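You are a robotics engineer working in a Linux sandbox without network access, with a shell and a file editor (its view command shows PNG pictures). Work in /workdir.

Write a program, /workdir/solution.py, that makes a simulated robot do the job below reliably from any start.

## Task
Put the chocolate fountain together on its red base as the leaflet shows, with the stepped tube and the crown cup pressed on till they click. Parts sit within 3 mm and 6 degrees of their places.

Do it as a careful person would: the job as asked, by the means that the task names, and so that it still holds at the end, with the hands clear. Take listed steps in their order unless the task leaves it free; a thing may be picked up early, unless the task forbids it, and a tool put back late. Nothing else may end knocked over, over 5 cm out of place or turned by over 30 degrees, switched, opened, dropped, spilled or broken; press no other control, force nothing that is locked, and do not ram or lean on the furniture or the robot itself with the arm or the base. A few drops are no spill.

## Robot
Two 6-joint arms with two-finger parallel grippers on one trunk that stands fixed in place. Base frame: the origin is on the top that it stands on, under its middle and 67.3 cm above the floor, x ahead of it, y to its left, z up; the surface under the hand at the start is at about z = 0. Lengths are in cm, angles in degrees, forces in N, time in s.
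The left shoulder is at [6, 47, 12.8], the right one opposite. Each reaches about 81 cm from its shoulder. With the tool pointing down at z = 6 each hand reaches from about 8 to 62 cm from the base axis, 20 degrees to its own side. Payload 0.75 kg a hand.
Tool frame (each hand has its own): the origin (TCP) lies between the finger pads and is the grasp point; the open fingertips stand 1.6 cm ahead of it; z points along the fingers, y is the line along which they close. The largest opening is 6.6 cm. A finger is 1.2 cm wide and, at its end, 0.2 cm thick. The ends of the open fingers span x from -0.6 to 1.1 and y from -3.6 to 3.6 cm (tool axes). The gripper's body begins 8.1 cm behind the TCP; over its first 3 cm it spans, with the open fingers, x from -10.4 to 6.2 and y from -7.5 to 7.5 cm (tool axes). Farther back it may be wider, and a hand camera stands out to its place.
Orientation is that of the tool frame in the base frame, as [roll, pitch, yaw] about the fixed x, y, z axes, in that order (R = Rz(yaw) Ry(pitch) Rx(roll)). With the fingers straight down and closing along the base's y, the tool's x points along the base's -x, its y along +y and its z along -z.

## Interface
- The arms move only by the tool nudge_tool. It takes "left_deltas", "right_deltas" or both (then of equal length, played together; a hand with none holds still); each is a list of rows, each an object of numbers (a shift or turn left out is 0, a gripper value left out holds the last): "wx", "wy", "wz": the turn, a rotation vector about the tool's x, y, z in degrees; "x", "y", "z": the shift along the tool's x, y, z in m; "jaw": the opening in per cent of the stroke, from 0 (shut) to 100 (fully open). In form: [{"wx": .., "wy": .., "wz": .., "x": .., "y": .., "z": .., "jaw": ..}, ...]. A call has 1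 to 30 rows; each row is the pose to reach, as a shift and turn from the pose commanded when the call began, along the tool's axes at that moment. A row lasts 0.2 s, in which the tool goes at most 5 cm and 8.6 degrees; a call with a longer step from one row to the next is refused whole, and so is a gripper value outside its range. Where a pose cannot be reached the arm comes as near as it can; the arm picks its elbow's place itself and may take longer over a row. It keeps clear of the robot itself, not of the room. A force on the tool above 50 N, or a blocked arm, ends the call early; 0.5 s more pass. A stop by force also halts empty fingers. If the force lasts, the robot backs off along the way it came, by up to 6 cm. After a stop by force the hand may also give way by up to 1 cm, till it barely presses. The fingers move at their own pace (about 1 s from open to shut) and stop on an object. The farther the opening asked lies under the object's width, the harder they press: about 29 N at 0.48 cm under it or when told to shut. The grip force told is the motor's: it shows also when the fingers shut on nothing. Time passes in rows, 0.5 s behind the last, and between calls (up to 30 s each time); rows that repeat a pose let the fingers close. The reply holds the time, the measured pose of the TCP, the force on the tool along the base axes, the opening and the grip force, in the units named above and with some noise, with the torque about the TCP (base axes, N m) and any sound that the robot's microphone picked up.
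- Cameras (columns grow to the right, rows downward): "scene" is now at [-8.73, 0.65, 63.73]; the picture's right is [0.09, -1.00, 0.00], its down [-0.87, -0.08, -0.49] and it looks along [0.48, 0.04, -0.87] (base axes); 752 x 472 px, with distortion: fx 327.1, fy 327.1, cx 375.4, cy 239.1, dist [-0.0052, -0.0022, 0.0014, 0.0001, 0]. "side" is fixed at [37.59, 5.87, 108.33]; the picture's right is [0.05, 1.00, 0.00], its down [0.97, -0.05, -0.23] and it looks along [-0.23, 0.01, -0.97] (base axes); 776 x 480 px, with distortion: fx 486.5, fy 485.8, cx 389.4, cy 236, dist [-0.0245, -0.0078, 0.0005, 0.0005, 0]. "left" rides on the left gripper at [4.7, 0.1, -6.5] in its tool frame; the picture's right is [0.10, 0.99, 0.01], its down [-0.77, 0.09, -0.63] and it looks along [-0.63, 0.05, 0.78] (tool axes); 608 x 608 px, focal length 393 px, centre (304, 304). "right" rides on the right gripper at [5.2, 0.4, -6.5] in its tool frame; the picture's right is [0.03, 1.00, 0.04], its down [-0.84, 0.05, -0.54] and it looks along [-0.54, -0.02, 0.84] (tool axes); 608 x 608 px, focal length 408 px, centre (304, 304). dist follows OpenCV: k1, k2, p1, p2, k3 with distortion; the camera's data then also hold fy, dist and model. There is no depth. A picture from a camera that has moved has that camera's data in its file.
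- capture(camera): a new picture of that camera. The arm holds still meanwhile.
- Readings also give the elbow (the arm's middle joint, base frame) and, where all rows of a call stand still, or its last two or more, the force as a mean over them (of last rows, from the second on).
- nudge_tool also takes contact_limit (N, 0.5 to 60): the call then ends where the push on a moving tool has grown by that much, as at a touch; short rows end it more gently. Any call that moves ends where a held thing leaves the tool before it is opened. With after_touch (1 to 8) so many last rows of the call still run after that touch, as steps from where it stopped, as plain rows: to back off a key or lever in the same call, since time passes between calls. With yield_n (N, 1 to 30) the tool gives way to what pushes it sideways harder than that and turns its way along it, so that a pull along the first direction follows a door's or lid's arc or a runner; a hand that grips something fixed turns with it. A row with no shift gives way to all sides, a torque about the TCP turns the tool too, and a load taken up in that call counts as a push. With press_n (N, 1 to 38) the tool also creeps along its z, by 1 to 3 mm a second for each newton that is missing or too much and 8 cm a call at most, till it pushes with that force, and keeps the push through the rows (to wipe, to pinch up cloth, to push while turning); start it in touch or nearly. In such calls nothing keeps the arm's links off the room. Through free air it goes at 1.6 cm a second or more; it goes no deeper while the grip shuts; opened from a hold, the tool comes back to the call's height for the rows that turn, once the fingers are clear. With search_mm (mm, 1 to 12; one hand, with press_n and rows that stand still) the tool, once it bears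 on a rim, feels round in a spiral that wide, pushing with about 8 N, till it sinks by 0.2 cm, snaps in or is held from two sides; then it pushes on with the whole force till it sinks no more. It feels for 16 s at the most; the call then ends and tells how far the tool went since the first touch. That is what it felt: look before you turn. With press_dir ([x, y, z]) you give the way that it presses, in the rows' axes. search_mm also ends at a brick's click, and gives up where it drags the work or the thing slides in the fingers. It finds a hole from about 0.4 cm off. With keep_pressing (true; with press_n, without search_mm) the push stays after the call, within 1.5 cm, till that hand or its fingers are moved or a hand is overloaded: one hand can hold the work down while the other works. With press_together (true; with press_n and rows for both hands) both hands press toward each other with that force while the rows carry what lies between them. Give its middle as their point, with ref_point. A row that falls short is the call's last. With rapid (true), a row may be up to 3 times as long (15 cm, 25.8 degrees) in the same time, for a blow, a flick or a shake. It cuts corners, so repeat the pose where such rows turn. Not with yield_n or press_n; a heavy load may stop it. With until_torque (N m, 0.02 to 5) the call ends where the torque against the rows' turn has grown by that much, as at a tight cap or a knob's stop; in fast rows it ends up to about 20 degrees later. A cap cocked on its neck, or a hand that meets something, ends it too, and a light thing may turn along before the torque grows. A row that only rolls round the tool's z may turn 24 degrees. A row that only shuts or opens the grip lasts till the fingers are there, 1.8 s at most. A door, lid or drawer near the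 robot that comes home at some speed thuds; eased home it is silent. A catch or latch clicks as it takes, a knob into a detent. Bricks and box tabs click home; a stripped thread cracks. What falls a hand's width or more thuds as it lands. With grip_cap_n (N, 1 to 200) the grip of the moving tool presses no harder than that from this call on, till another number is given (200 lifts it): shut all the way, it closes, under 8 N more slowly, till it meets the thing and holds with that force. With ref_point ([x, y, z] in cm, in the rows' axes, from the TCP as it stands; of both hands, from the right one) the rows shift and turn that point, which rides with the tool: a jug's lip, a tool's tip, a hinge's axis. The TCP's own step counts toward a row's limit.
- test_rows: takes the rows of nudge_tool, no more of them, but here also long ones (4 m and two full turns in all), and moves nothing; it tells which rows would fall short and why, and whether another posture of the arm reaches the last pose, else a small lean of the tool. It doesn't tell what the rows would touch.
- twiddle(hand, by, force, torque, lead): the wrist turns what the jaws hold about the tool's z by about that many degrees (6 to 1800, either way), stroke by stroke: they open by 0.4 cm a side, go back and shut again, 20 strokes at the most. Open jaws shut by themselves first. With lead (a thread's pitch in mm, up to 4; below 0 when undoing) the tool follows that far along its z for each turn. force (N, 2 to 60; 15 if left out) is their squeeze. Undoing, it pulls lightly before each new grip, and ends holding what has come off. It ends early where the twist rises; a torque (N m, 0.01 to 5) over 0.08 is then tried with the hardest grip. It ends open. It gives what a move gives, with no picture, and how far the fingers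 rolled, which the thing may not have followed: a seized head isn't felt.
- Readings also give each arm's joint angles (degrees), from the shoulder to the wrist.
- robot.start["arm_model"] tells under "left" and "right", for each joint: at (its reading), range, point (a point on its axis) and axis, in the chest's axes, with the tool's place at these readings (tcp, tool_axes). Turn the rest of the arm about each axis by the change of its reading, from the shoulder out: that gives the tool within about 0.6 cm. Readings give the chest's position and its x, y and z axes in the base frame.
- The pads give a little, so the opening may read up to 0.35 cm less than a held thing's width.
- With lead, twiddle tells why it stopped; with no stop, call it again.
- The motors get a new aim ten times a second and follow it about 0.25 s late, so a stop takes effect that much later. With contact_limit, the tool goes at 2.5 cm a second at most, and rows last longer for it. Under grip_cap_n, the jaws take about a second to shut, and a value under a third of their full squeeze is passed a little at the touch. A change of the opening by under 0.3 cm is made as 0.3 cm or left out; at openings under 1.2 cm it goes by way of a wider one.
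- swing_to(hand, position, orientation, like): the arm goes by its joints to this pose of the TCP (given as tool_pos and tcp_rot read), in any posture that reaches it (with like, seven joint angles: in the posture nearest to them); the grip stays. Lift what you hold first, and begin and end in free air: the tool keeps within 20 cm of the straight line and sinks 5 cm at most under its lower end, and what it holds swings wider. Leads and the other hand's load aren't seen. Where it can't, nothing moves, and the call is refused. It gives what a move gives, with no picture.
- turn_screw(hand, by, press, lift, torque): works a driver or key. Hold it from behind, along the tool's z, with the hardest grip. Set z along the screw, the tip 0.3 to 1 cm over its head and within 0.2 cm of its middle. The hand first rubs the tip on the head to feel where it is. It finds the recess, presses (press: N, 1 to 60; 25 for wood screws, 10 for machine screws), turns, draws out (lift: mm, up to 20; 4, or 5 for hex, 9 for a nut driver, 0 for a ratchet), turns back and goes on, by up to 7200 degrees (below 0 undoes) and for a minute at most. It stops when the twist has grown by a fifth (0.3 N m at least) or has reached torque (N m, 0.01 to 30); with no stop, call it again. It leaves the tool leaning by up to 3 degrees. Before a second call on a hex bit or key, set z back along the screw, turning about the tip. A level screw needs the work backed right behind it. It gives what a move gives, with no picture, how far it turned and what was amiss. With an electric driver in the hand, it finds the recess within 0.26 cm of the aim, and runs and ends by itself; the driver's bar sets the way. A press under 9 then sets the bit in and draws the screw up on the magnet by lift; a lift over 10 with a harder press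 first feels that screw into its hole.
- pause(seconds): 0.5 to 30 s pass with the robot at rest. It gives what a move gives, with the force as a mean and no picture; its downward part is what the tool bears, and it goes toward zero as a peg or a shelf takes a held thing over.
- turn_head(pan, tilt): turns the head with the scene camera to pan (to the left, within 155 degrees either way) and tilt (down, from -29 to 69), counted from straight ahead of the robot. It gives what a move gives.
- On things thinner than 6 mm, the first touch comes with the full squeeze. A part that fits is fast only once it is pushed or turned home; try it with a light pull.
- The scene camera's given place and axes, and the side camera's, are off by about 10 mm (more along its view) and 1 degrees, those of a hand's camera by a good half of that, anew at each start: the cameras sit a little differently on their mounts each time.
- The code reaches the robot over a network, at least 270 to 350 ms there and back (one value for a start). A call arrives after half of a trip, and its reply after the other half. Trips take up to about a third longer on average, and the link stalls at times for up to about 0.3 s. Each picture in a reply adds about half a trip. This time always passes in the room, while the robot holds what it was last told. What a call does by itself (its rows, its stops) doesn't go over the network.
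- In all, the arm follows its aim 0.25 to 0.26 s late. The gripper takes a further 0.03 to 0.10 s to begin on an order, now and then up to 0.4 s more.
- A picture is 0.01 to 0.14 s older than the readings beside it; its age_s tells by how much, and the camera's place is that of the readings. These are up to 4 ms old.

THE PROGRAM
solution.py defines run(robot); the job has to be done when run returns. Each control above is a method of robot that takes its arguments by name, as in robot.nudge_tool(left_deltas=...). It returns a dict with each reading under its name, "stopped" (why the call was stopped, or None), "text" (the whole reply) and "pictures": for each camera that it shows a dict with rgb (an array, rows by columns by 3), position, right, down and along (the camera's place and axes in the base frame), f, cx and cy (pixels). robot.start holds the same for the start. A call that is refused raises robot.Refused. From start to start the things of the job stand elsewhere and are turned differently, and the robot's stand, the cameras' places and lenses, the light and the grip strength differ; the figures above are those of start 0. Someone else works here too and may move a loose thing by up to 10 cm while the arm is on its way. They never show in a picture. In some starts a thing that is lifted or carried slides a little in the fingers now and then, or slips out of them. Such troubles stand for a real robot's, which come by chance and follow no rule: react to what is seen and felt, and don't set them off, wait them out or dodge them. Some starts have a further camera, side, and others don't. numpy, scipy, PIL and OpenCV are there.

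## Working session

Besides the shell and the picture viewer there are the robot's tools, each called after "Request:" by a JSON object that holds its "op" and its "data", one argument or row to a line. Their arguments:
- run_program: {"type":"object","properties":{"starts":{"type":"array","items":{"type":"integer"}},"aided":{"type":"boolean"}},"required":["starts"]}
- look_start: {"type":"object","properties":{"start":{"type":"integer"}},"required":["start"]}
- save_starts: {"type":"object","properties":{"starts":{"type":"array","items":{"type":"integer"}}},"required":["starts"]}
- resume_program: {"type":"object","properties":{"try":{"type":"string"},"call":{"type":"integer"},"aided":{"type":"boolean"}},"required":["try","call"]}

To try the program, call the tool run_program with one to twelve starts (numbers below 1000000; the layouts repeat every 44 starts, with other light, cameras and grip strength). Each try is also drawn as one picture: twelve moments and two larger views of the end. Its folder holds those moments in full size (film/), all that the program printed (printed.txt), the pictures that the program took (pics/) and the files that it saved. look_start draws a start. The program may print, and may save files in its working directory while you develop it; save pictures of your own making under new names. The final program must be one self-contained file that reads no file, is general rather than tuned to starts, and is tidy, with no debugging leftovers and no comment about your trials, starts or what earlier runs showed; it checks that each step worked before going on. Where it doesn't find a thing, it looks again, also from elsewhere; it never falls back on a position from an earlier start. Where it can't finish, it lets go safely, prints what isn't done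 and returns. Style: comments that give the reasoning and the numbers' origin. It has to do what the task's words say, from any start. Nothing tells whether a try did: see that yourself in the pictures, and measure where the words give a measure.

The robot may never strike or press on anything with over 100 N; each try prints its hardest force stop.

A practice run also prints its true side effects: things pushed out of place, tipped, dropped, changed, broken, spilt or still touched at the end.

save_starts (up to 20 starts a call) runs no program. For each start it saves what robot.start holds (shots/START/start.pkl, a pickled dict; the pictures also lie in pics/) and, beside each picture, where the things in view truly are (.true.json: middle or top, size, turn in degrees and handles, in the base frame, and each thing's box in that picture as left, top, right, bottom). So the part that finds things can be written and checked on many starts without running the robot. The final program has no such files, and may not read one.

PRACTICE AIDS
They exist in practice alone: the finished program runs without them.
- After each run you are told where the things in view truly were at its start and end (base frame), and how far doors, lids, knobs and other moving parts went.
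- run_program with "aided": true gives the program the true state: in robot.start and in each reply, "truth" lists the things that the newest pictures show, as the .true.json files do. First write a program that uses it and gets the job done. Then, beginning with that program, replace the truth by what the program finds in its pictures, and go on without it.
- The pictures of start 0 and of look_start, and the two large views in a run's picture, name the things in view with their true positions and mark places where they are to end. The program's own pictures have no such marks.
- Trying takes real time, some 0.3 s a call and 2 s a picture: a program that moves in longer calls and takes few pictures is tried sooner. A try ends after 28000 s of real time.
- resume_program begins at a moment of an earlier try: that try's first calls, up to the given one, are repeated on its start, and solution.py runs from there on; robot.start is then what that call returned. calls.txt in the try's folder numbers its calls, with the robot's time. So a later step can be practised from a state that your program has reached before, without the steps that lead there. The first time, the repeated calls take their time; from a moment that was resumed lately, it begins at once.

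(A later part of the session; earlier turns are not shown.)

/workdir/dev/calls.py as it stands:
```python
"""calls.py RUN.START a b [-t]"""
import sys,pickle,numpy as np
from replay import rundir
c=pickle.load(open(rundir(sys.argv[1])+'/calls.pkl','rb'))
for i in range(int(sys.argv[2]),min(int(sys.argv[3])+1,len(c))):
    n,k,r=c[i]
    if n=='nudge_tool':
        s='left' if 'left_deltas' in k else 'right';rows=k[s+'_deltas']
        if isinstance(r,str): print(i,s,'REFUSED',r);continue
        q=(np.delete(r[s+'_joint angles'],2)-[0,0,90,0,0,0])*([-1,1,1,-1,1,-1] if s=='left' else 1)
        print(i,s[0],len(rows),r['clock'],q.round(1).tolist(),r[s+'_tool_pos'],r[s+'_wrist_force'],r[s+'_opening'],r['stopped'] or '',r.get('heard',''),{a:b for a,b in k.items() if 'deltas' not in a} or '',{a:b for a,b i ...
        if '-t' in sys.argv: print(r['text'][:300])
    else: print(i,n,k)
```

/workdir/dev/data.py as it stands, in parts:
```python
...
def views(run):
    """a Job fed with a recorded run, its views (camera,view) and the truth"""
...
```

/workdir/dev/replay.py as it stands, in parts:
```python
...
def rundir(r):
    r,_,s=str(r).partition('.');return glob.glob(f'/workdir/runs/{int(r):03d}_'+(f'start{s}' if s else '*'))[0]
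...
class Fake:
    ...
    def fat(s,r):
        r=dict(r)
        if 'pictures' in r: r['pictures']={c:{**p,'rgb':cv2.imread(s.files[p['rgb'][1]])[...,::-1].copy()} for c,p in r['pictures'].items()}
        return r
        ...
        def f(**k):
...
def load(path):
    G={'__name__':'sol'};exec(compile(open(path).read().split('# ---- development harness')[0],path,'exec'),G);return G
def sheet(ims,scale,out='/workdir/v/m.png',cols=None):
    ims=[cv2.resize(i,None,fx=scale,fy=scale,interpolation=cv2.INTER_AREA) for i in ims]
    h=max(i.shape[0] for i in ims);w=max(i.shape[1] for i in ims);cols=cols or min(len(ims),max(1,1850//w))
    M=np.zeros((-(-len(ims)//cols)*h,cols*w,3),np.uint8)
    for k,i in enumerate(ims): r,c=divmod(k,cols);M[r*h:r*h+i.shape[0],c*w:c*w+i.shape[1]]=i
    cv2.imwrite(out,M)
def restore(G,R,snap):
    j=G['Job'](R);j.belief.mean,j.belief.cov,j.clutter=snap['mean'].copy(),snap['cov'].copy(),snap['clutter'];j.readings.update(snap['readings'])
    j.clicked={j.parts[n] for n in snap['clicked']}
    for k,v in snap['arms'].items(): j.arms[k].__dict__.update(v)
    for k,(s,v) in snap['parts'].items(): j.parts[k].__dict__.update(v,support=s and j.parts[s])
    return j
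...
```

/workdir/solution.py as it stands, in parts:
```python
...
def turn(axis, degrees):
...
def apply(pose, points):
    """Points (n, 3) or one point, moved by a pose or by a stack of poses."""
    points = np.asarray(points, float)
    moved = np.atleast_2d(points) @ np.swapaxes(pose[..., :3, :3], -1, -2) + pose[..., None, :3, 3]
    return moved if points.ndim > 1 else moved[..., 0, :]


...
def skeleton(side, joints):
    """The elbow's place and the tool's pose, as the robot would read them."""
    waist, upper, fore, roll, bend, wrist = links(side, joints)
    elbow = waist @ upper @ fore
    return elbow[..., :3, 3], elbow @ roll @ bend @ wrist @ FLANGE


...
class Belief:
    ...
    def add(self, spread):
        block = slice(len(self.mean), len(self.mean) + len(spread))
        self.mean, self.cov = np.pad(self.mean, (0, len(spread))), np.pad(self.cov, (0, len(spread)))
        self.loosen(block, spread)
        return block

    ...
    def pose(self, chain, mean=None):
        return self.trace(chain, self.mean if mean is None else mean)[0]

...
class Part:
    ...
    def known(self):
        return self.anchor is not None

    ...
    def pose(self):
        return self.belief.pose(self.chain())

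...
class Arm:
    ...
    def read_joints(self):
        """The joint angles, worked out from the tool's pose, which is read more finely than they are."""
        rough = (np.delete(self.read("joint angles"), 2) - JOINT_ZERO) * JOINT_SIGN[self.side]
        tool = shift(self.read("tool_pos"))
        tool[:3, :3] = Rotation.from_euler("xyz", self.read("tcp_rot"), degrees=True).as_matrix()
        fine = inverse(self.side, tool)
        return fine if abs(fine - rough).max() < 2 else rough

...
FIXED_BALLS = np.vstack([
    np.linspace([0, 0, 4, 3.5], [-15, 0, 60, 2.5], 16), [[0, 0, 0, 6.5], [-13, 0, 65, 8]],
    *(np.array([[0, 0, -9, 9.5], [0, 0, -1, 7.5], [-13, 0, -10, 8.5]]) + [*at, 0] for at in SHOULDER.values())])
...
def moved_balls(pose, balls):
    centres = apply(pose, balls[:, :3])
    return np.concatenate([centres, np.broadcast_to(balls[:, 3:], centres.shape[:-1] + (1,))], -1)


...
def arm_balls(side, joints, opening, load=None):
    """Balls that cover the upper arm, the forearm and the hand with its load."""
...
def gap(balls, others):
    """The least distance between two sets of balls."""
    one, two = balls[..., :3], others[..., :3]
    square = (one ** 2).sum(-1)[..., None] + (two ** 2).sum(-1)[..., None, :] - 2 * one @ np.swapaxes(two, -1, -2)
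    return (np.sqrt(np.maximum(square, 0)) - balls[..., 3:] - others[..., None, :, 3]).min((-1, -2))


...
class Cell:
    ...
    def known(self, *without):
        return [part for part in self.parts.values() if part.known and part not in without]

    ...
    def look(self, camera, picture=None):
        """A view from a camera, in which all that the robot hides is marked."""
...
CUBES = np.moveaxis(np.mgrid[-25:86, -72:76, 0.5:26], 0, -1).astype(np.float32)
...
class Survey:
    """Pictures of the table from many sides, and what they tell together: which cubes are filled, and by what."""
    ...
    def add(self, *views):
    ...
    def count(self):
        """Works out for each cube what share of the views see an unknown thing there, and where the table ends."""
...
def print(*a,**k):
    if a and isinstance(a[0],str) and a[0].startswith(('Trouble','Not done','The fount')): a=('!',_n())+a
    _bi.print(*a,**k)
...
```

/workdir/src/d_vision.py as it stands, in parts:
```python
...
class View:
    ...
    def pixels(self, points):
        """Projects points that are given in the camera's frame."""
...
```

Request:
{"op": "run_program", "data": {
  "starts": [154,169,171,172,173,176,185,187,188,209],
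  "aided": false
}}

```text
start 154: the program ran to its end; ended at 1271 s after 712 calls; force stops 0; side effects: none; picture: runs/025_start154/film.png
truly, at the start (base frame, cm): fountain base middle [26.5, 0.1, 3.9], turned -82.0 degrees; steel basin middle [-5.6, 27.2, 1.4], turned 148.0 degrees; auger middle [22.8, -31.5, 9.0], turned -1.0 degrees; wide tower tube middle [7.7, 9.0, 3.4], turned -7.0 degrees; large tier middle [24.8, 18.5, 1.0], turned -106.0 degrees; middle tier middle [-9.8, -16.0, 0.9], turned 48.0 degrees; small tier middle [24.6, -18.1, 0.8], turned -88.0 degrees; auger guide middle [21.5, 40.7, 1.2], turned 111.0 degrees; stepped tower tube middle [39.2, -13.3, 1.1], turned 88.0 degrees; crown cup middle [20.2, 33.0, 0.6], turned -111.0 degrees; can of lime seltzer middle [36.4, -40.3, 5.2], turned 109.0 degrees; drying peg middle [21.5, -32.0, 0.7], turned -104.0 degrees; leaflet middle [45.3, 31.5, 12.4], turned -93.0 degrees
truly, at the end (base frame, cm): fountain base middle [26.5, 0.1, 3.9], turned -82.0 degrees; steel basin middle [26.6, 0.0, 7.5], turned -174.0 degrees; auger middle [26.5, 0.1, 15.2], turned 12.0 degrees; wide tower tube middle [26.5, 0.0, 9.8], turned -4.0 degrees; large tier middle [26.5, 0.0, 11.7], turned -138.0 degrees; middle tier middle [26.5, 0.0, 15.6], turned 108.0 degrees; small tier middle [26.6, 0.0, 19.2], turned -108.0 degrees; auger guide middle [26.5, 0.0, 23.5], turned -54.0 degrees; stepped tower tube middle [26.5, 0.0, 17.6], turned -42.0 degrees; crown cup middle [26.5, 0.0, 22.5], turned 133.0 degrees; can of lime seltzer middle [36.4, -40.3, 5.2], turned 109.0 degrees; leaflet middle [45.3, 31.5, 12.4], turned -93.0 degrees; drying peg middle [21.4, -32.0, 0.7], turned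 -104.0 degrees
! 584 Trouble: the auger guide has left the fingers.
! 712 The fountain is put together.
real 1329 cpu 109

start 169: the program ran to its end; ended at 1090 s after 628 calls; force stops 0; side effects: none; picture: runs/025_start169/film.png
truly, at the start (base frame, cm): fountain base middle [24.0, 12.8, 4.0], turned 101.0 degrees; steel basin middle [25.0, 39.2, 1.4], turned 91.0 degrees; auger middle [49.8, -27.1, 9.5], turned 169.0 degrees; wide tower tube middle [0.3, -11.1, 3.6], turned -25.0 degrees; large tier middle [43.7, 38.5, 1.0], turned -111.0 degrees; middle tier middle [43.6, 4.6, 0.9], turned -120.0 degrees; small tier middle [21.2, 55.9, 0.8], turned 133.0 degrees; auger guide middle [47.9, 52.3, 1.2], turned 89.0 degrees; stepped tower tube middle [46.1, -15.8, 1.2], turned 27.0 degrees; crown cup middle [34.1, -11.4, 0.6], turned -80.0 degrees; drying peg middle [49.6, -29.0, 0.7], turned -63.0 degrees; leaflet middle [64.3, 34.2, 11.4], turned -88.0 degrees; cream can middle [19.7, -19.4, 5.3], turned -49.0 degrees
truly, at the end (base frame, cm): fountain base middle [24.0, 12.8, 4.0], turned 101.0 degrees; steel basin middle [24.1, 12.8, 7.9], turned 52.0 degrees; auger middle [24.0, 12.8, 16.2], turned -166.0 degrees; wide tower tube middle [24.1, 12.8, 10.4], turned -4.0 degrees; large tier middle [24.1, 12.8, 12.3], turned 170.0 degrees; middle tier middle [24.1, 12.8, 16.6], turned -166.0 degrees; small tier middle [24.0, 12.8, 20.3], turned -17.0 degrees; auger guide middle [24.0, 12.8, 25.0], turned 49.0 degrees; stepped tower tube middle [24.1, 12.8, 18.6], turned -77.0 degrees; crown cup middle [24.1, 12.8, 23.9], turned -113.0 degrees
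! 628 The fountain is put together.
real 1171 cpu 84

start 171: the program ran to its end; ended at 1191 s after 601 calls; force stops 7, the hardest at 71 N; side effects: none; picture: runs/025_start171/film.png
truly, at the start (base frame, cm): fountain base middle [22.5, 0.9, 4.6], turned -85.0 degrees; steel basin middle [13.8, 27.7, 2.1], turned 136.0 degrees; auger middle [21.1, -37.2, 9.9], turned -65.0 degrees; wide tower tube middle [6.7, -19.0, 4.2], turned -60.0 degrees; large tier middle [31.0, 20.8, 1.7], turned -77.0 degrees; middle tier middle [41.7, -3.7, 1.6], turned -4.0 degrees; small tier middle [38.0, -25.2, 1.5], turned 134.0 degrees; auger guide middle [32.6, 45.0, 1.9], turned 77.0 degrees; stepped tower tube middle [24.9, -44.6, 1.7], turned 148.0 degrees; crown cup middle [30.7, 39.9, 1.3], turned -30.0 degrees; leaflet middle [56.0, 26.0, 13.0], turned -102.0 degrees; paperback middle [24.5, -24.4, 7.0], turned 27.0 degrees; drying peg middle [22.6, -36.0, 1.4], turned -96.0 degrees
truly, at the end (base frame, cm): fountain base middle [22.5, 0.9, 4.6], turned -85.0 degrees; steel basin middle [22.4, 0.9, 8.3], turned 150.0 degrees; auger middle [22.4, 0.9, 16.3], turned 6.0 degrees; wide tower tube middle [22.4, 0.8, 10.7], turned -127.0 degrees; large tier middle [22.4, 0.8, 12.6], turned -114.0 degrees; middle tier middle [41.7, -3.7, 1.6], turned -4.0 degrees; small tier middle [38.0, -25.2, 1.5], turned 134.0 degrees; auger guide middle [32.6, 45.0, 1.9], turned 77.0 degrees; stepped tower tube middle [25.0, -45.8, 1.6], turned -110.0 degrees; crown cup middle [30.7, 39.9, 1.3], turned -30.0 degrees; paperback middle [24.5, -24.4, 7.0], turned 27.0 degrees; drying peg middle [22.6, -36.0, 1.4], turned -96.0 degrees
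! 475 Trouble: the right arm stopped short: stopped in row 3 (right hand): the force on the tool passed its limit at 67 N (the readings are from after the stop); the commanded pose is now the measured one.
! 509 Trouble: the right arm stopped short: stopped in row 30 (right hand): the force on the tool passed its limit at 50 N (the readings are from after the stop); the commanded pose is now the measured one.
! 540 Trouble: the right arm stopped short: stopped in row 7 (right hand): the force on the tool passed its limit at 52 N (the readings are from after the stop); the commanded pose is now the measured one.
! 574 Trouble: the right arm stopped short: stopped in row 6 (right hand): the force on the tool passed its limit at 63 N (the readings are from after the stop); the commanded pose is now the measured one.
! 599 Trouble: the stepped tube does not get home.
! 601 Not done: stepped tube, middle tier, small tier, crown cup, auger guide.
real 1176 cpu 127

start 172: the program ran to its end; ended at 1124 s after 711 calls; force stops 0; side effects: none; picture: runs/025_start172/film.png
truly, at the start (base frame, cm): fountain base middle [33.7, -3.6, 4.3], turned 0.0 degrees; steel basin middle [15.1, 19.6, 1.9], turned 9.0 degrees; auger middle [47.8, -37.0, 9.5], turned -46.0 degrees; wide tower tube middle [18.1, 1.3, 3.9], turned 172.0 degrees; large tier middle [51.2, 5.6, 1.5], turned 29.0 degrees; middle tier middle [36.5, -17.2, 1.4], turned 1.0 degrees; small tier middle [25.2, 30.0, 1.2], turned 169.0 degrees; auger guide middle [31.1, 11.7, 1.7], turned -22.0 degrees; stepped tower tube middle [13.8, -8.7, 1.5], turned 37.0 degrees; crown cup middle [56.7, -10.0, 1.1], turned -83.0 degrees; paperback middle [18.7, -30.7, 7.4], turned 164.0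 degrees; bottle of water middle [53.3, -25.2, 9.2], turned -39.0 degrees; leaflet middle [49.1, 36.9, 11.9], turned -70.0 degrees; drying peg middle [46.8, -37.9, 1.2], turned -93.0 degrees; can of lime seltzer middle [37.8, -46.2, 5.6], turned 125.0 degrees
truly, at the end (base frame, cm): fountain base middle [33.8, -3.6, 4.3], turned 0.0 degrees; steel basin middle [33.7, -3.6, 8.0], turned 18.0 degrees; auger middle [33.7, -3.7, 15.8], turned 89.0 degrees; wide tower tube middle [33.7, -3.5, 10.3], turned 153.0 degrees; large tier middle [33.6, -3.5, 12.2], turned 68.0 degrees; middle tier middle [33.7, -3.5, 16.2], turned -7.0 degrees; small tier middle [33.7, -3.5, 19.8], turned 97.0 degrees; auger guide middle [33.7, -3.6, 24.1], turned -53.0 degrees; stepped tower tube middle [33.7, -3.5, 18.1], turned 179.0 degrees; crown cup middle [33.7, -3.5, 23.0], turned -64.0 degrees; can of lime seltzer middle [37.8, -46.2, 5.6], turned 125.0 degrees; paperback middle [18.7, -30.7, 7.4], turned 164.0 degrees; leaflet middle [49.1, 36.9, 11.9], turned -70.0 degrees
! 711 The fountain is put together.
real 1362 cpu 98

start 173: the program ran to its end; ended at 1329 s after 744 calls; force stops 0; side effects: none; picture: runs/025_start173/film.png
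truly, at the start (base frame, cm): fountain base middle [24.6, -1.7, 4.4], turned -125.0 degrees; steel basin middle [15.6, 26.9, 1.8], turned 51.0 degrees; auger middle [46.8, -31.1, 9.8], turned -138.0 degrees; wide tower tube middle [35.1, -23.7, 3.9], turned 102.0 degrees; large tier middle [27.4, -35.9, 1.4], turned 29.0 degrees; middle tier middle [38.3, 24.9, 1.2], turned -93.0 degrees; small tier middle [30.2, 36.6, 1.1], turned 9.0 degrees; auger guide middle [15.1, -31.4, 1.6], turned 167.0 degrees; stepped tower tube middle [46.1, -5.7, 1.3], turned -122.0 degrees; crown cup middle [38.3, 37.9, 0.9], turned 134.0 degrees; drying peg middle [48.1, -32.5, 1.0], turned -103.0 degrees; leaflet middle [54.7, 39.3, 11.8], turned -86.0 degrees
truly, at the end (base frame, cm): fountain base middle [24.6, -1.7, 4.4], turned -125.0 degrees; steel basin middle [24.6, -1.7, 8.2], turned 55.0 degrees; auger middle [24.6, -1.6, 16.4], turned -35.0 degrees; wide tower tube middle [24.6, -1.7, 10.7], turned 119.0 degrees; large tier middle [24.6, -1.6, 12.6], turned 94.0 degrees; middle tier middle [24.6, -1.6, 16.9], turned -157.0 degrees; small tier middle [24.6, -1.6, 20.7], turned -76.0 degrees; auger guide middle [24.6, -1.6, 25.2], turned -120.0 degrees; stepped tower tube middle [24.6, -1.7, 18.9], turned -153.0 degrees; crown cup middle [24.6, -1.7, 24.1], turned 28.0 degrees; leaflet middle [54.7, 39.3, 11.8], turned -86.0 degrees
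! 175 Trouble: the fingers closed to 4.06 cm, which does not fit the wide tube.
! 238 Trouble: the fingers closed to 4.06 cm, which does not fit the wide tube.
! 744 The fountain is put together.
real 1348 cpu 121

start 176: the program ran to its end; ended at 1262 s after 722 calls; force stops 0; side effects: none; picture: runs/025_start176/film.png
truly, at the start (base frame, cm): fountain base middle [14.9, 1.2, 4.8], turned -93.0 degrees; steel basin middle [39.9, 0.7, 2.2], turned -107.0 degrees; auger middle [21.9, -25.8, 10.3], turned 81.0 degrees; wide tower tube middle [29.3, -12.3, 4.4], turned -54.0 degrees; large tier middle [6.8, 28.9, 1.8], turned 56.0 degrees; middle tier middle [11.3, -31.3, 1.7], turned 90.0 degrees; small tier middle [35.2, -26.8, 1.5], turned -59.0 degrees; auger guide middle [20.9, 36.8, 2.0], turned -176.0 degrees; stepped tower tube middle [14.8, -14.4, 1.8], turned 179.0 degrees; crown cup middle [24.9, 47.2, 1.3], turned -133.0 degrees; paperback middle [25.1, 19.6, 7.0], turned -103.0 degrees; drying peg middle [21.9, -25.8, 1.4], turned -72.0 degrees; leaflet middle [43.9, 32.6, 11.7], turned -84.0 degrees
truly, at the end (base frame, cm): fountain base middle [14.9, 1.2, 4.8], turned -93.0 degrees; steel basin middle [14.8, 1.2, 8.7], turned -78.0 degrees; auger middle [14.9, 1.2, 17.0], turned 88.0 degrees; wide tower tube middle [14.9, 1.2, 11.2], turned -55.0 degrees; large tier middle [14.9, 1.2, 13.2], turned 14.0 degrees; middle tier middle [14.9, 1.1, 17.5], turned 147.0 degrees; small tier middle [14.9, 1.1, 21.3], turned 8.0 degrees; auger guide middle [14.9, 1.2, 25.9], turned 92.0 degrees; stepped tower tube middle [14.9, 1.2, 19.5], turned -37.0 degrees; crown cup middle [14.9, 1.2, 24.8], turned 175.0 degrees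; leaflet middle [43.9, 32.6, 11.7], turned -84.0 degrees; paperback middle [25.1, 19.6, 7.0], turned -103.0 degrees
! 352 Trouble: the stepped tube is not where it was.
! 722 The fountain is put together.
real 1324 cpu 119

start 185: the program ran to its end; ended at 1111 s after 686 calls; force stops 0; side effects: none; picture: runs/025_start185/film.png
truly, at the start (base frame, cm): fountain base middle [49.5, -3.4, 4.5], turned 99.0 degrees; steel basin middle [46.3, 13.9, 1.9], turned -84.0 degrees; auger middle [64.6, -17.9, 9.8], turned 29.0 degrees; wide tower tube middle [10.0, -2.5, 4.1], turned -156.0 degrees; large tier middle [24.5, -23.2, 1.6], turned 133.0 degrees; middle tier middle [21.0, 26.2, 1.4], turned -60.0 degrees; small tier middle [28.4, 7.6, 1.3], turned 70.0 degrees; auger guide middle [28.1, 56.6, 1.8], turned 56.0 degrees; stepped tower tube middle [54.2, -19.6, 1.5], turned 87.0 degrees; crown cup middle [40.0, 24.7, 1.1], turned -68.0 degrees; cream can middle [50.3, -36.6, 5.6], turned -7.0 degrees; drying peg middle [63.3, -19.0, 1.2], turned -87.0 degrees; leaflet middle [62.6, 39.1, 12.2], turned -86.0 degrees
truly, at the end (base frame, cm): fountain base middle [49.4, -3.3, 4.5], turned 99.0 degrees; steel basin middle [49.4, -3.3, 8.2], turned -144.0 degrees; auger middle [49.4, -3.4, 16.2], turned 100.0 degrees; wide tower tube middle [49.5, -3.3, 10.6], turned 127.0 degrees; large tier middle [49.5, -3.4, 12.5], turned -176.0 degrees; middle tier middle [49.5, -3.3, 16.6], turned 44.0 degrees; small tier middle [49.5, -3.3, 20.3], turned 74.0 degrees; auger guide middle [49.5, -3.4, 24.8], turned -54.0 degrees; stepped tower tube middle [49.5, -3.3, 18.6], turned -76.0 degrees; crown cup middle [49.5, -3.3, 23.7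], turned -175.0 degrees; cream can middle [50.3, -36.6, 5.6], turned -7.0 degrees
! 621 Trouble: the left arm stopped short: stopped in row 2 (left hand): the held thing left the tool; the commanded pose is now the measured one.
! 686 The fountain is put together.
real 1245 cpu 95

start 187: the program ran to its end; ended at 1497 s after 916 calls; force stops 0; side effects: none; picture: runs/025_start187/film.png
truly, at the start (base frame, cm): fountain base middle [55.9, 4.1, 3.9], turned -128.0 degrees; steel basin middle [34.1, 34.5, 1.3], turned 67.0 degrees; auger middle [49.3, -29.0, 9.2], turned -49.0 degrees; wide tower tube middle [31.9, -15.4, 3.5], turned 28.0 degrees; large tier middle [22.6, -36.4, 0.9], turned -173.0 degrees; middle tier middle [52.3, 29.1, 0.8], turned -119.0 degrees; small tier middle [44.3, -19.3, 0.7], turned -136.0 degrees; auger guide middle [52.2, 54.6, 1.1], turned -135.0 degrees; stepped tower tube middle [16.4, -17.5, 1.1], turned 21.0 degrees; crown cup middle [37.5, 7.8, 0.5], turned 12.0 degrees; clogged air filter middle [57.7, -47.0, 8.4], turned 3.0 degrees; drying peg middle [47.8, -30.2, 0.6], turned -133.0 degrees
truly, at the end (base frame, cm): fountain base middle [55.9, 4.1, 3.9], turned -128.0 degrees; steel basin middle [55.9, 4.0, 7.6], turned 179.0 degrees; auger middle [55.9, 4.1, 15.7], turned -36.0 degrees; wide tower tube middle [56.0, 4.0, 10.0], turned 67.0 degrees; large tier middle [56.1, 4.0, 12.0], turned -175.0 degrees; middle tier middle [56.0, 4.0, 16.1], turned 175.0 degrees; small tier middle [56.1, 4.0, 19.8], turned -36.0 degrees; auger guide middle [56.1, 4.1, 24.3], turned 116.0 degrees; stepped tower tube middle [56.0, 4.0, 18.1], turned -125.0 degrees; crown cup middle [56.0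, 4.0, 23.2], turned -62.0 degrees; clogged air filter middle [57.7, -47.0, 8.4], turned 3.0 degrees
! 681 Trouble: the left arm stopped short: stopped in row 2 (left hand): the held thing left the tool; the commanded pose is now the measured one.
! 711 Trouble: the left arm stopped short: stopped in row 2 (left hand): the held thing left the tool; the commanded pose is now the measured one.
! 741 Trouble: the left arm stopped short: stopped in row 2 (left hand): the held thing left the tool; the commanded pose is now the measured one.
! 774 Trouble: the left arm stopped short: stopped in row 2 (left hand): the held thing left the tool; the commanded pose is now the measured one.
! 803 Trouble: the left arm stopped short: stopped in row 2 (left hand): the held thing left the tool; the commanded pose is now the measured one.
! 916 The fountain is put together.
real 1838 cpu 103

start 188: the program ran to its end; ended at 1323 s after 714 calls; force stops 0; side effects: none; picture: runs/025_start188/film.png
truly, at the start (base frame, cm): fountain base middle [16.4, -27.7, 3.7], turned 26.0 degrees; steel basin middle [29.1, -5.5, 1.3], turned -99.0 degrees; auger middle [43.1, -41.9, 8.8], turned 85.0 degrees; wide tower tube middle [24.9, 14.1, 3.3], turned 55.0 degrees; large tier middle [45.1, -3.3, 0.9], turned -77.0 degrees; middle tier middle [37.6, 20.3, 0.8], turned -153.0 degrees; small tier middle [63.5, -11.6, 0.6], turned 40.0 degrees; auger guide middle [31.5, 44.2, 1.1], turned -180.0 degrees; stepped tower tube middle [4.0, 17.8, 0.9], turned -112.0 degrees; crown cup middle [41.5, -16.6, 0.4], turned -38.0 degrees; leaflet middle [52.0, 32.3, 12.7], turned -76.0 degrees; drying peg middle [43.2, -40.6, 0.5], turned -98.0 degrees
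truly, at the end (base frame, cm): fountain base middle [16.4, -27.7, 3.7], turned 26.0 degrees; steel basin middle [16.4, -27.7, 7.3], turned -93.0 degrees; auger middle [16.3, -27.7, 15.0], turned 114.0 degrees; wide tower tube middle [16.4, -27.7, 9.6], turned 50.0 degrees; large tier middle [16.4, -27.7, 11.5], turned -62.0 degrees; middle tier middle [16.4, -27.7, 15.5], turned 162.0 degrees; small tier middle [16.4, -27.7, 19.0], turned 66.0 degrees; auger guide middle [16.4, -27.8, 23.3], turned 68.0 degrees; stepped tower tube middle [16.4, -27.7, 17.4], turned -137.0 degrees; crown cup middle [16.4, -27.7, 22.3], turned -13.0 degrees; leaflet middle [52.0, 32.3, 12.7], turned -76.0 degrees; drying peg middle [43.2, -40.6, 0.5], turned -98.0 degrees
! 586 Trouble: the auger guide is not where it was.
! 714 The fountain is put together.
real 1361 cpu 106

start 209: the program ran to its end; ended at 1083 s after 650 calls; force stops 0; side effects: none; picture: runs/025_start209/film.png
truly, at the start (base frame, cm): fountain base middle [40.9, 0.3, 4.1], turned 12.0 degrees; steel basin middle [25.7, 19.9, 1.6], turned -180.0 degrees; auger middle [37.2, -33.2, 9.1], turned -140.0 degrees; wide tower tube middle [31.5, -23.2, 3.7], turned -171.0 degrees; large tier middle [10.2, 11.8, 1.3], turned 118.0 degrees; middle tier middle [20.6, -32.3, 1.2], turned -170.0 degrees; small tier middle [32.3, 36.3, 1.0], turned -149.0 degrees; auger guide middle [11.8, 30.8, 1.5], turned -101.0 degrees; stepped tower tube middle [45.9, -23.0, 1.3], turned 79.0 degrees; crown cup middle [22.7, -8.3, 0.8], turned 179.0 degrees; drying peg middle [37.2, -31.9, 0.9], turned -63.0 degrees; leaflet middle [52.2, 35.3, 12.9], turned -75.0 degrees; box of waffle mix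 middle [66.4, -23.3, 8.9], turned -56.0 degrees
truly, at the end (base frame, cm): fountain base middle [40.9, 0.3, 4.1], turned 12.0 degrees; steel basin middle [40.9, 0.3, 7.6], turned -173.0 degrees; auger middle [40.9, 0.3, 15.3], turned -72.0 degrees; wide tower tube middle [40.9, 0.2, 9.9], turned -116.0 degrees; large tier middle [40.9, 0.2, 11.7], turned 63.0 degrees; middle tier middle [40.9, 0.2, 15.7], turned -103.0 degrees; small tier middle [40.9, 0.2, 19.1], turned 121.0 degrees; auger guide middle [40.9, 0.2, 23.5], turned 1.0 degrees; stepped tower tube middle [40.9, 0.2, 17.6], turned -88.0 degrees; crown cup middle [40.9, 0.2, 22.4], turned 141.0 degrees; paperback middle [36.6, -55.8, 7.1], turned -35.0 degrees; leaflet middle [52.2, 35.3, 12.9], turned -75.0 degrees; drying peg middle [37.2, -31.9, 0.9], turned -63.0 degrees
! 650 The fountain is put together.
real 1255 cpu 96
```

```bash
cd /workdir && grep -E "^(!|== step|surveyed|    stepped| gripped)" runs/025_start171/log.txt | tail -n +7 | cut -c1-125 | head -24; n=$(grep -m1 "^!" runs/025_start171/log.txt | cut -d' ' -f2); cd dev; python3 calls.py 25.171 $((n-7)) $((n+1)) | cut -c1-130; cat why.py | head -12
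```

```text
surveyed 236 size [0.89 0.91] table -0.05 cpu 96
    stepped tube [ 24.72 -44.96   1.58] 93  
 gripped 245 3.48 29.2
 gripped 320 4.22 28.7
== stepped tube 366 right -30 ease 0.15 [  -2.    1.   34.    6.   83. -149.] RELAY [ 52.   -37.46   1.87] cpu 105
 gripped 378 3.1 28.7
! 383 Trouble: the right arm stopped short: stopped in row 3 (right hand): the force on the tool passed its limit at 71 N (th
== stepped tube 400 right -30 ease 0.15 [  -2.    2.   33.    6.   83. -149.] RELAY [ 52.   -37.46   1.87] cpu 108
 gripped 408 3.15 29.3
! 413 Trouble: the right arm stopped short: stopped in row 3 (right hand): the force on the tool passed its limit at 67 N (th
== stepped tube 430 right -30 ease 0.14 [  -3.    1.   34.    4.   83. -153.] RELAY [ 52.   -37.46   1.87] cpu 112
 gripped 439 3.1 29.2
! 444 Trouble: the right arm stopped short: stopped in row 3 (right hand): the force on the tool passed its limit at 68 N (th
== stepped tube 462 right -30 ease 0.14 [  -2.    1.   34.    4.   84. -153.] RELAY [ 52.   -37.46   1.87] cpu 115
 gripped 470 3.15 28.7
! 475 Trouble: the right arm stopped short: stopped in row 3 (right hand): the force on the tool passed its limit at 67 N (th
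== stepped tube 496 right -30 ease 0.14 [  -1.    2.   33.    4.   84. -153.] RELAY [ 52.   -37.46   1.87] cpu 118
 gripped 505 3.15 28.9
! 509 Trouble: the right arm stopped short: stopped in row 30 (right hand): the force on the tool passed its limit at 50 N (t
== stepped tube 527 right -30 ease 0.13 [  -1.    2.   33.    1.   84. -157.] RELAY [ 52.   -37.46   1.87] cpu 122
 gripped 535 3.12 28.8
! 540 Trouble: the right arm stopped short: stopped in row 7 (right hand): the force on the tool passed its limit at 52 N (th
== stepped tube 560 right -30 ease 0.12 [  -0.    2.   33.    1.   84. -157.] RELAY [ 52.   -37.46   1.87] cpu 126
 gripped 569 3.15 28.7
174 r 3 404.6 [124.0, 8.4, 41.1, -48.8, 79.1, 139.6] [5.73, -20.15, 7.56] [-0.7, -0.9, 1.9] 5.65    
175 capture {'camera': 'right'}
176 r 1 406.2 [123.9, 8.8, 40.6, -48.8, 79.7, 139.6] [5.74, -20.09, 7.63] [0.8, -2.4, 0.3] 5.65    
177 r 1 408.3 [123.8, 8.8, 40.4, -48.5, 79.9, 139.2] [5.7, -20.08, 7.68] [-0.3, -1.6, -0.2] 3.42    
178 capture {'camera': 'right'}
179 r 6 410.9 [123.8, 1.4, 37.5, -47.5, 86.4, 131.0] [5.71, -20.1, 12.52] [-0.1, -0.1, -4.3] 3.42    
180 capture {'camera': 'right'}
181 r 30 413.2 [124.1, -2.6, 30.6, -47.8, 94.1, 133.5] [5.02, -19.24, 17.8] [0.1, -0.1, -2.7] 0.0 stopped in row 6 (right hand): t
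182 r 1 415.1 [124.1, -2.6, 30.6, -47.8, 94.1, 133.3] [5.01, -19.23, 17.8] [-0.2, -0.6, -0.8] 5.65    
"""why.py RUN.START call: why is a part not accessible"""
import sys,pickle
from replay import *
G=load('/workdir/solution.py');globals().update({k:v for k,v in G.items() if not k.startswith('_') and k!='print'})
d=rundir(sys.argv[1]);OV,SN=pickle.load(open(d+'/extra.pkl','rb'));at=max(k for k in SN if k<=int(sys.argv[2]))
j=restore(G,Fake(d),SN[at]);p=j.parts[SN[at]['part']];print(at,p.name,p.known,p.pose[:3,3],p.pose[:3,2],j.table)
pl=Planner(j,p)
for (a,g),(w,s) in pl.access(pl.all_grips,p.pose,RISE).items():
    if len(w.ease): print(a.side,g.slope,w.ease[0].round(2),end='; ')
print('\ngoal')
for (a,g),(w,s) in pl.access(pl.grips,j.seat(p),j.headroom(p)).items():
    if len(w.ease): print(a.side,g.slope,w.ease[0].round(2),end='; ')
```

```bash
cd /workdir/dev; python3 calls.py 25.171 378 385 | cut -c1-130; python3 - <<'E'
import pickle
from replay import *
G=load('/workdir/solution.py');globals().update({k:v for k,v in G.items() if not k.startswith('_') and k!='print'})
d=rundir('25.171');OV,SN=pickle.load(open(d+'/extra.pkl','rb'));R=Fake(d);j=restore(G,R,SN[366]);a=j.arms['right']
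np.set_printoptions(precision=1,suppress=True,linewidth=150)
for n in (382,383,413,444,509,540,574):
    j.readings.update(R.rec[n][2]);a.joints=a.read_joints();u,f,h=arm_balls('right',a.posture,a.opening)
    print(n,a.joints,a.pose[:3,3],'elbow',skeleton('right',a.joints)[0],'hand-upper',gap(h,u).round(1),'hand-fore',gap(h,f[:5]).round(1),'fixed',gap(np.vstack([f,h]),FIXED_BALLS).round(1),'upper-fixed',gap(u[2:],FIXED_BALLS).round(1))
E
python3 replay.py 25.171 379 381 -s0.6; python3 -c "
import cv2,numpy as np,glob
a=cv2.imread('/workdir/v/m.png');f=sorted(glob.glob('/workdir/runs/025_start171/pics/*_scene.png'));b=cv2.imread(f[2]);c=cv2.imread(sorted(glob.glob('/workdir/runs/025_start171/pics/*_right.png'))[2])
r=lambda b:cv2.resize(b,(b.shape[1]*a.shape[0]//b.shape[0],a.shape[0]));cv2.imwrite('/workdir/v/m.png',np.hstack([a,r(b),r(c)]))"
```

```text
378 r 1 785.0 [-1.1, 3.8, 43.0, 9.3, 70.3, -152.8] [25.62, -44.33, 2.86] [0.2, 0.6, -0.8] 3.1    
379 capture {'camera': 'right'}
380 r 6 787.6 [-1.3, -3.1, 39.2, 9.1, 81.2, -151.7] [25.61, -44.29, 7.84] [-0.2, 0.5, -3.6] 3.1    
381 capture {'camera': 'right'}
382 r 30 795.0 [4.5, 20.0, -0.2, 29.6, 70.7, -102.3] [49.86, -34.2, 11.11] [-33.2, -5.3, 11.6] 3.05    
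383 r 3 796.3 [4.8, 20.3, -0.7, 30.4, 70.9, -96.7] [50.01, -33.74, 11.34] [-8.4, -1.7, 3.6] 3.05 stopped in row 3 (right hand): th
384 r 30 803.2 [-0.5, 6.1, 22.3, 19.4, 81.3, -133.7] [35.33, -40.69, 9.93] [3.2, 0.0, -1.0] 3.08    {'stops so far': '1, the harde
385 r 19 807.8 [-2.2, -4.2, 37.3, 8.1, 83.9, -153.3] [26.01, -44.98, 9.14] [3.2, -0.3, -1.7] 3.08    {'stops so far': '1, the hard
382 [   4.5   20.    -0.2   29.7   70.7 -102.3] [ 49.4 -34.5  10.3] elbow [ 21.8 -45.8  38.9] hand-upper 26.8 hand-fore 4.1 fixed 20.1 upper-fixed -0.1
383 [  4.8  20.2  -0.7  30.5  70.9 -96.7] [ 49.6 -34.   10.5] elbow [ 21.9 -45.7  38.9] hand-upper 26.9 hand-fore 4.1 fixed 20.1 upper-fixed -0.1
413 [  5.1  20.8  -1.3  30.4  71.7 -97.6] [ 49.5 -33.8  10.4] elbow [ 22.2 -45.6  38.7] hand-upper 26.8 hand-fore 4.0 fixed 20.1 upper-fixed -0.1
444 [  5.2  20.5  -0.4  31.2  70.  -97.8] [ 49.6 -33.5  10.3] elbow [ 22.  -45.5  38.8] hand-upper 27.1 hand-fore 4.1 fixed 20.1 upper-fixed -0.1
509 [  5.   20.3  -0.5  30.4  70.6 -99.8] [ 49.5 -33.9  10.4] elbow [ 21.9 -45.6  38.9] hand-upper 26.9 hand-fore 4.1 fixed 20.1 upper-fixed -0.1
540 [  5.   19.   -2.3  31.1  72.  -96.5] [ 49.9 -33.6  12.4] elbow [ 21.3 -45.7  39.2] hand-upper 27.0 hand-fore 4.0 fixed 20.2 upper-fixed -0.1
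574 [  4.5  18.3  -2.2  31.4  72.4 -97.2] [ 49.9 -33.8  13. ] elbow [ 21.  -45.8  39.4] hand-upper 26.9 hand-fore 4.0 fixed 20.2 upper-fixed -0.0
```

View /workdir/v/m.png

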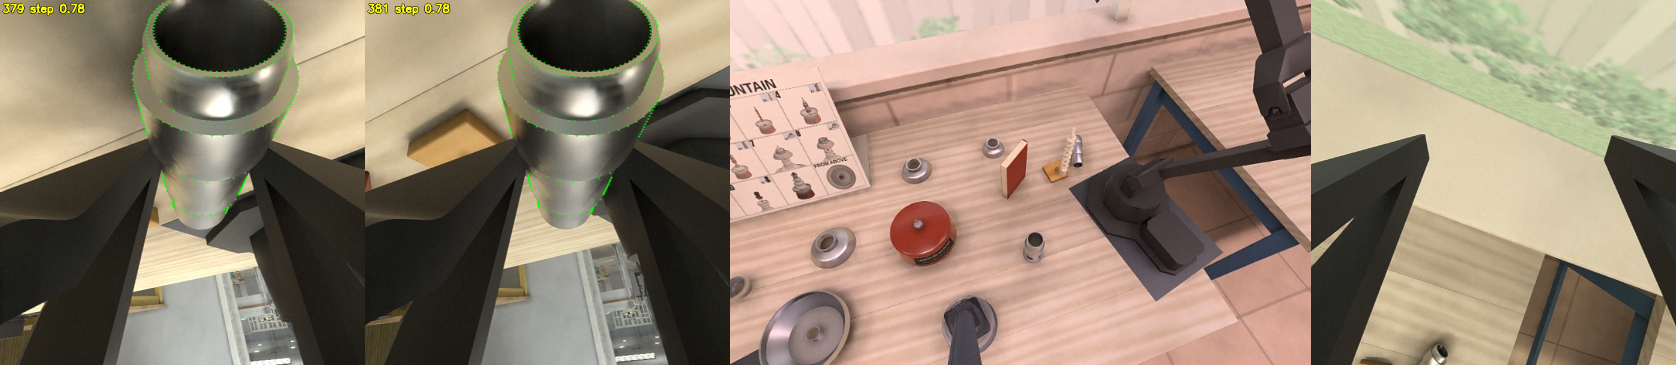

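```bash
cd /workdir/dev; cat > wall.py <<'E'
import sys,pickle,os
os.environ['OMP_NUM_THREADS']='1'
from replay import *
cv2.setNumThreads(1)
G=load('/workdir/solution.py');globals().update({k:v for k,v in G.items() if not k.startswith('_') and k!='print'});G['_quiet'][0]=1
def rebuild(r):
    d=rundir(r);OV,SN=pickle.load(open(d+'/extra.pkl','rb'));R=Fake(d);at=sorted(SN)[1];j=restore(G,R,SN[at]);V=[];heads=0
    for n in range(sorted(SN)[0]+1,at):
        m,k,rep=R.rec[n]
        if m=='nudge_tool':
            j.readings.update(rep)
            for a in j.arms.values(): a.joints=a.read_joints()
        if m=='capture' and heads<3: V.append(j.look(k['camera'],R.fat(rep)['pictures'][k['camera']]));heads+=k['camera']=='scene'
    S=Survey(j);S.align=lambda *a:None;S.add(*V);S.count();return R,j,S
if __name__=='__main__':
  for r in sys.argv[1:]:
    R,j,S=rebuild(r)
    plan=CUBES[:,:,0];patches=ndimage.label(S.filled[...,0]<.33)[0];top=patches==np.bincount(patches[patches>0]).argmax()
    grain=np.median([g for _,g in S.woods.values()]);T=turn(Z,-grain);depth=apply(T,plan)[...,0];far=np.percentile(depth[top],[99,99.8,100])
    best={}
    for m,k,rep in R.rec[1:]:
        if m=='nudge_tool' and isinstance(rep,dict):
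            j.readings.update(rep);a=j.arms['left' if 'left_deltas' in k else 'right'];a.joints=a.read_joints()
            for b in moved_balls(T,np.vstack(arm_balls(a.side,a.posture,a.opening)[1:])):
                z=min(int(b[2]//6),7);best[z]=max(best.get(z,-99),b[0]+b[3]-far[1])
    print(r,'grain',grain,'far',far.round(),'part',round(max(apply(T,p.skin)[:,0].max() for p in j.known())-far[1]),'hand by 6cm',[round(best.get(z,-99)) for z in range(8)],flush=True)
E
L=$(ls -d ../runs/02[1-5]_* | grep -v -E "024_start154|023_start43|start46|025_start(176|185|187|188|209)" | sed 's/.*runs\/0//;s/_start/./'); echo $L | xargs -n 22 -P 2 env OMP_NUM_THREADS=1 OPENBLAS_NUM_THREADS=1 python3 wall.py
```

```text
21.0 grain 3.0 far [71. 73. 74.] part -25 hand by 6cm [-31, -29, -29, -26, -29, -26, -13, -13]
23.147 grain -11.0 far [89. 91. 92.] part -28 hand by 6cm [-27, -25, -25, -28, -29, -34, -24, -26]
21.12 grain 12.0 far [75. 78. 79.] part -14 hand by 6cm [-15, -15, -15, -17, -26, -28, -12, -12]
23.148 grain -9.0 far [80. 82. 83.] part -25 hand by 6cm [-29, -24, -22, -21, -29, -38, -17, -18]
21.18 grain 12.0 far [78. 80. 83.] part -25 hand by 6cm [-33, -30, -27, -27, -27, -26, -15, -14]
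23.149 grain -10.0 far [83. 88. 91.] part -14 hand by 6cm [-14, -14, -14, -18, -23, -29, -21, -22]
21.2 grain 3.0 far [81. 82. 83.] part -11 hand by 6cm [-20, -19, -19, -24, -24, -26, -22, -22]
23.151 grain 7.0 far [72. 74. 77.] part -14 hand by 6cm [-18, -19, -18, -14, -14, -18, -12, -11]
21.28 grain 10.0 far [83. 85. 87.] part -27 hand by 6cm [-32, -28, -27, -27, -30, -41, -21, -20]
23.152 grain -15.0 far [89. 91. 92.] part -34 hand by 6cm [-34, -35, -35, -38, -41, -43, -22, -24]
21.35 grain -13.0 far [89. 91. 92.] part -36 hand by 6cm [-37, -34, -32, -29, -24, -22, -23, -23]
23.153 grain -1.0 far [84. 85. 86.] part -24 hand by 6cm [-29, -20, -19, -25, -25, -36, -27, -27]
21.7 grain 4.0 far [83. 85. 86.] part -23 hand by 6cm [-21, -21, -21, -21, -29, -32, -24, -24]
24.155 grain -8.0 far [90. 93. 94.] part -30 hand by 6cm [-30, -30, -30, -30, -36, -36, -28, -29]
21.8 grain 0.0 far [84. 85. 85.] part -26 hand by 6cm [-23, -21, -21, -26, -33, -34, -27, -28]
24.156 grain 0.0 far [72. 75. 76.] part -22 hand by 6cm [-33, -27, -23, -22, -20, -22, -17, -17]
22.1 grain 4.0 far [81. 82. 83.] part -18 hand by 6cm [-20, -21, -22, -23, -34, -40, -21, -21]
22.11 grain -12.0 far [85. 88. 91.] part -25 hand by 6cm [-38, -31, -27, -25, -22, -26, -20, -22]
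24.158 grain -12.0 far [89. 90. 92.] part -34 hand by 6cm [-37, -37, -35, -35, -40, -42, -24, -25]
22.25 grain -8.0 far [88. 91. 92.] part -25 hand by 6cm [-23, -23, -23, -26, -31, -35, -25, -27]
22.3 grain -13.0 far [65. 67. 68.] part -11 hand by 6cm [-13, -13, -14, -15, -18, -19, 1, 1]
24.159 grain -9.0 far [74. 76. 77.] part -22 hand by 6cm [-34, -26, -21, -19, -18, -19, -10, -11]
22.38 grain -13.0 far [72. 75. 77.] part -19 hand by 6cm [-21, -20, -20, -22, -17, -16, -7, -8]
24.161 grain 6.0 far [76. 78. 80.] part -24 hand by 6cm [-23, -22, -22, -27, -24, -28, -16, -16]
22.4 grain -15.0 far [90. 94. 97.] part -37 hand by 6cm [-34, -30, -28, -24, -32, -37, -25, -26]
22.42 grain 6.0 far [81. 83. 84.] part -25 hand by 6cm [-25, -22, -22, -25, -29, -35, -21, -21]
24.162 grain -12.0 far [64. 66. 67.] part -23 hand by 6cm [-22, -18, -17, -17, -21, -20, 1, -1]
22.43 grain 4.0 far [80. 82. 83.] part -27 hand by 6cm [-27, -27, -25, -25, -28, -34, -21, -22]
22.9 grain 1.0 far [77. 79. 80.] part -14 hand by 6cm [-21, -19, -16, -16, -16, -15, -15, -21]
24.163 grain -15.0 far [75. 79. 81.] part -16 hand by 6cm [-13, -10, -12, -11, -20, -17, -9, -11]
23.137 grain -15.0 far [86. 89. 92.] part -28 hand by 6cm [-29, -29, -30, -30, -29, -27, -20, -22]
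24.164 grain 29.0 far [72. 74. 75.] part -23 hand by 6cm [-19, -19, -17, -16, -17, -24, 0, 0]
23.138 grain 0.0 far [84. 85. 85.] part -32 hand by 6cm [-34, -30, -30, -32, -30, -31, -27, -28]
24.165 grain 13.0 far [77. 80. 82.] part -33 hand by 6cm [-35, -31, -30, -30, -30, -30, -13, -13]
23.142 grain -3.0 far [83. 84. 85.] part -30 hand by 6cm [-28, -26, -26, -31, -25, -32, -24, -25]
24.166 grain 10.0 far [75. 78. 80.] part -24 hand by 6cm [-38, -30, -29, -23, -23, -20, -14, -13]
23.145 grain 1.0 far [76. 78. 79.] part -32 hand by 6cm [-40, -34, -34, -33, -32, -30, -19, -20]
23.146 grain -12.0 far [80. 83. 84.] part -20 hand by 6cm [-19, -15, -14, -17, -19, -25, -15, -16]
24.168 grain 2.0 far [73. 76. 78.] part -16 hand by 6cm [-19, -20, -19, -18, -22, -24, -16, -17]
25.154 grain -3.0 far [73. 76. 79.] part -34 hand by 6cm [-31, -28, -28, -25, -29, -30, -15, -16]
25.169 grain -3.0 far [75. 77. 78.] part -25 hand by 6cm [-24, -17, -15, -14, -19, -17, -17, -17]
25.171 grain -13.0 far [70. 72. 73.] part -26 hand by 6cm [-28, -13, -7, -7, -9, -10, -4, -5]
25.172 grain 4.0 far [83. 84. 85.] part -26 hand by 6cm [-26, -25, -24, -24, -26, -35, -24, -24]
25.173 grain 2.0 far [84. 85. 86.] part -36 hand by 6cm [-34, -33, -33, -33, -33, -36, -26, -26]
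```

```bash
cd /workdir/dev; cat > wall2.py <<'E'
from wall import *
R,j,S=rebuild('25.171');ims=[];T=turn(Z,-13)
j.readings.update(R.rec[383][2]);a=j.arms['right'];a.joints=a.read_joints();H=np.vstack(arm_balls('right',a.posture,a.opening)[1:]);B=moved_balls(turn(Z,13),H);print(B[np.argsort(-B[:,0]-B[:,3])[:4]].round(1))
for v in (S.views[15],S.views[7],S.views[8]):
    im=v.rgb[...,::-1].copy();C=inv(j.belief.pose(v.chain))
    if v in S.woods: e=S.woods[v][0];im[e^ndimage.binary_erosion(e)]=(255,0,0)
    for d in (40,50,60,70):
        P=apply(C@T,np.linspace([d,-50,0],[d,60,0],45));px=v.pixels(P[P[:,2]>5]).astype(int)
        for u in px: cv2.circle(im,tuple(u.tolist()),2,{40:(0,255,0),50:(0,255,255),60:(0,0,255),70:(255,0,255)}[d],-1)
    ims.append(im)
sheet(ims,.75)
E
python3 wall2.py; ls ../runs/025_start171/film | tr '\n' ' '
```

```text
[[ 62.3 -24.5  17.7   2.8]
 [ 58.5 -30.6  28.5   3.8]
 [ 58.  -29.   24.9   4. ]
 [ 59.7 -23.5  14.5   2.2]]
00_0s.png 01_49s.png 02_97s.png 03_151s.png 04_238s.png 05_333s.png 06_461s.png 07_549s.png 08_755s.png 09_884s.png 10_1032s.png 11_1191s.png 
```

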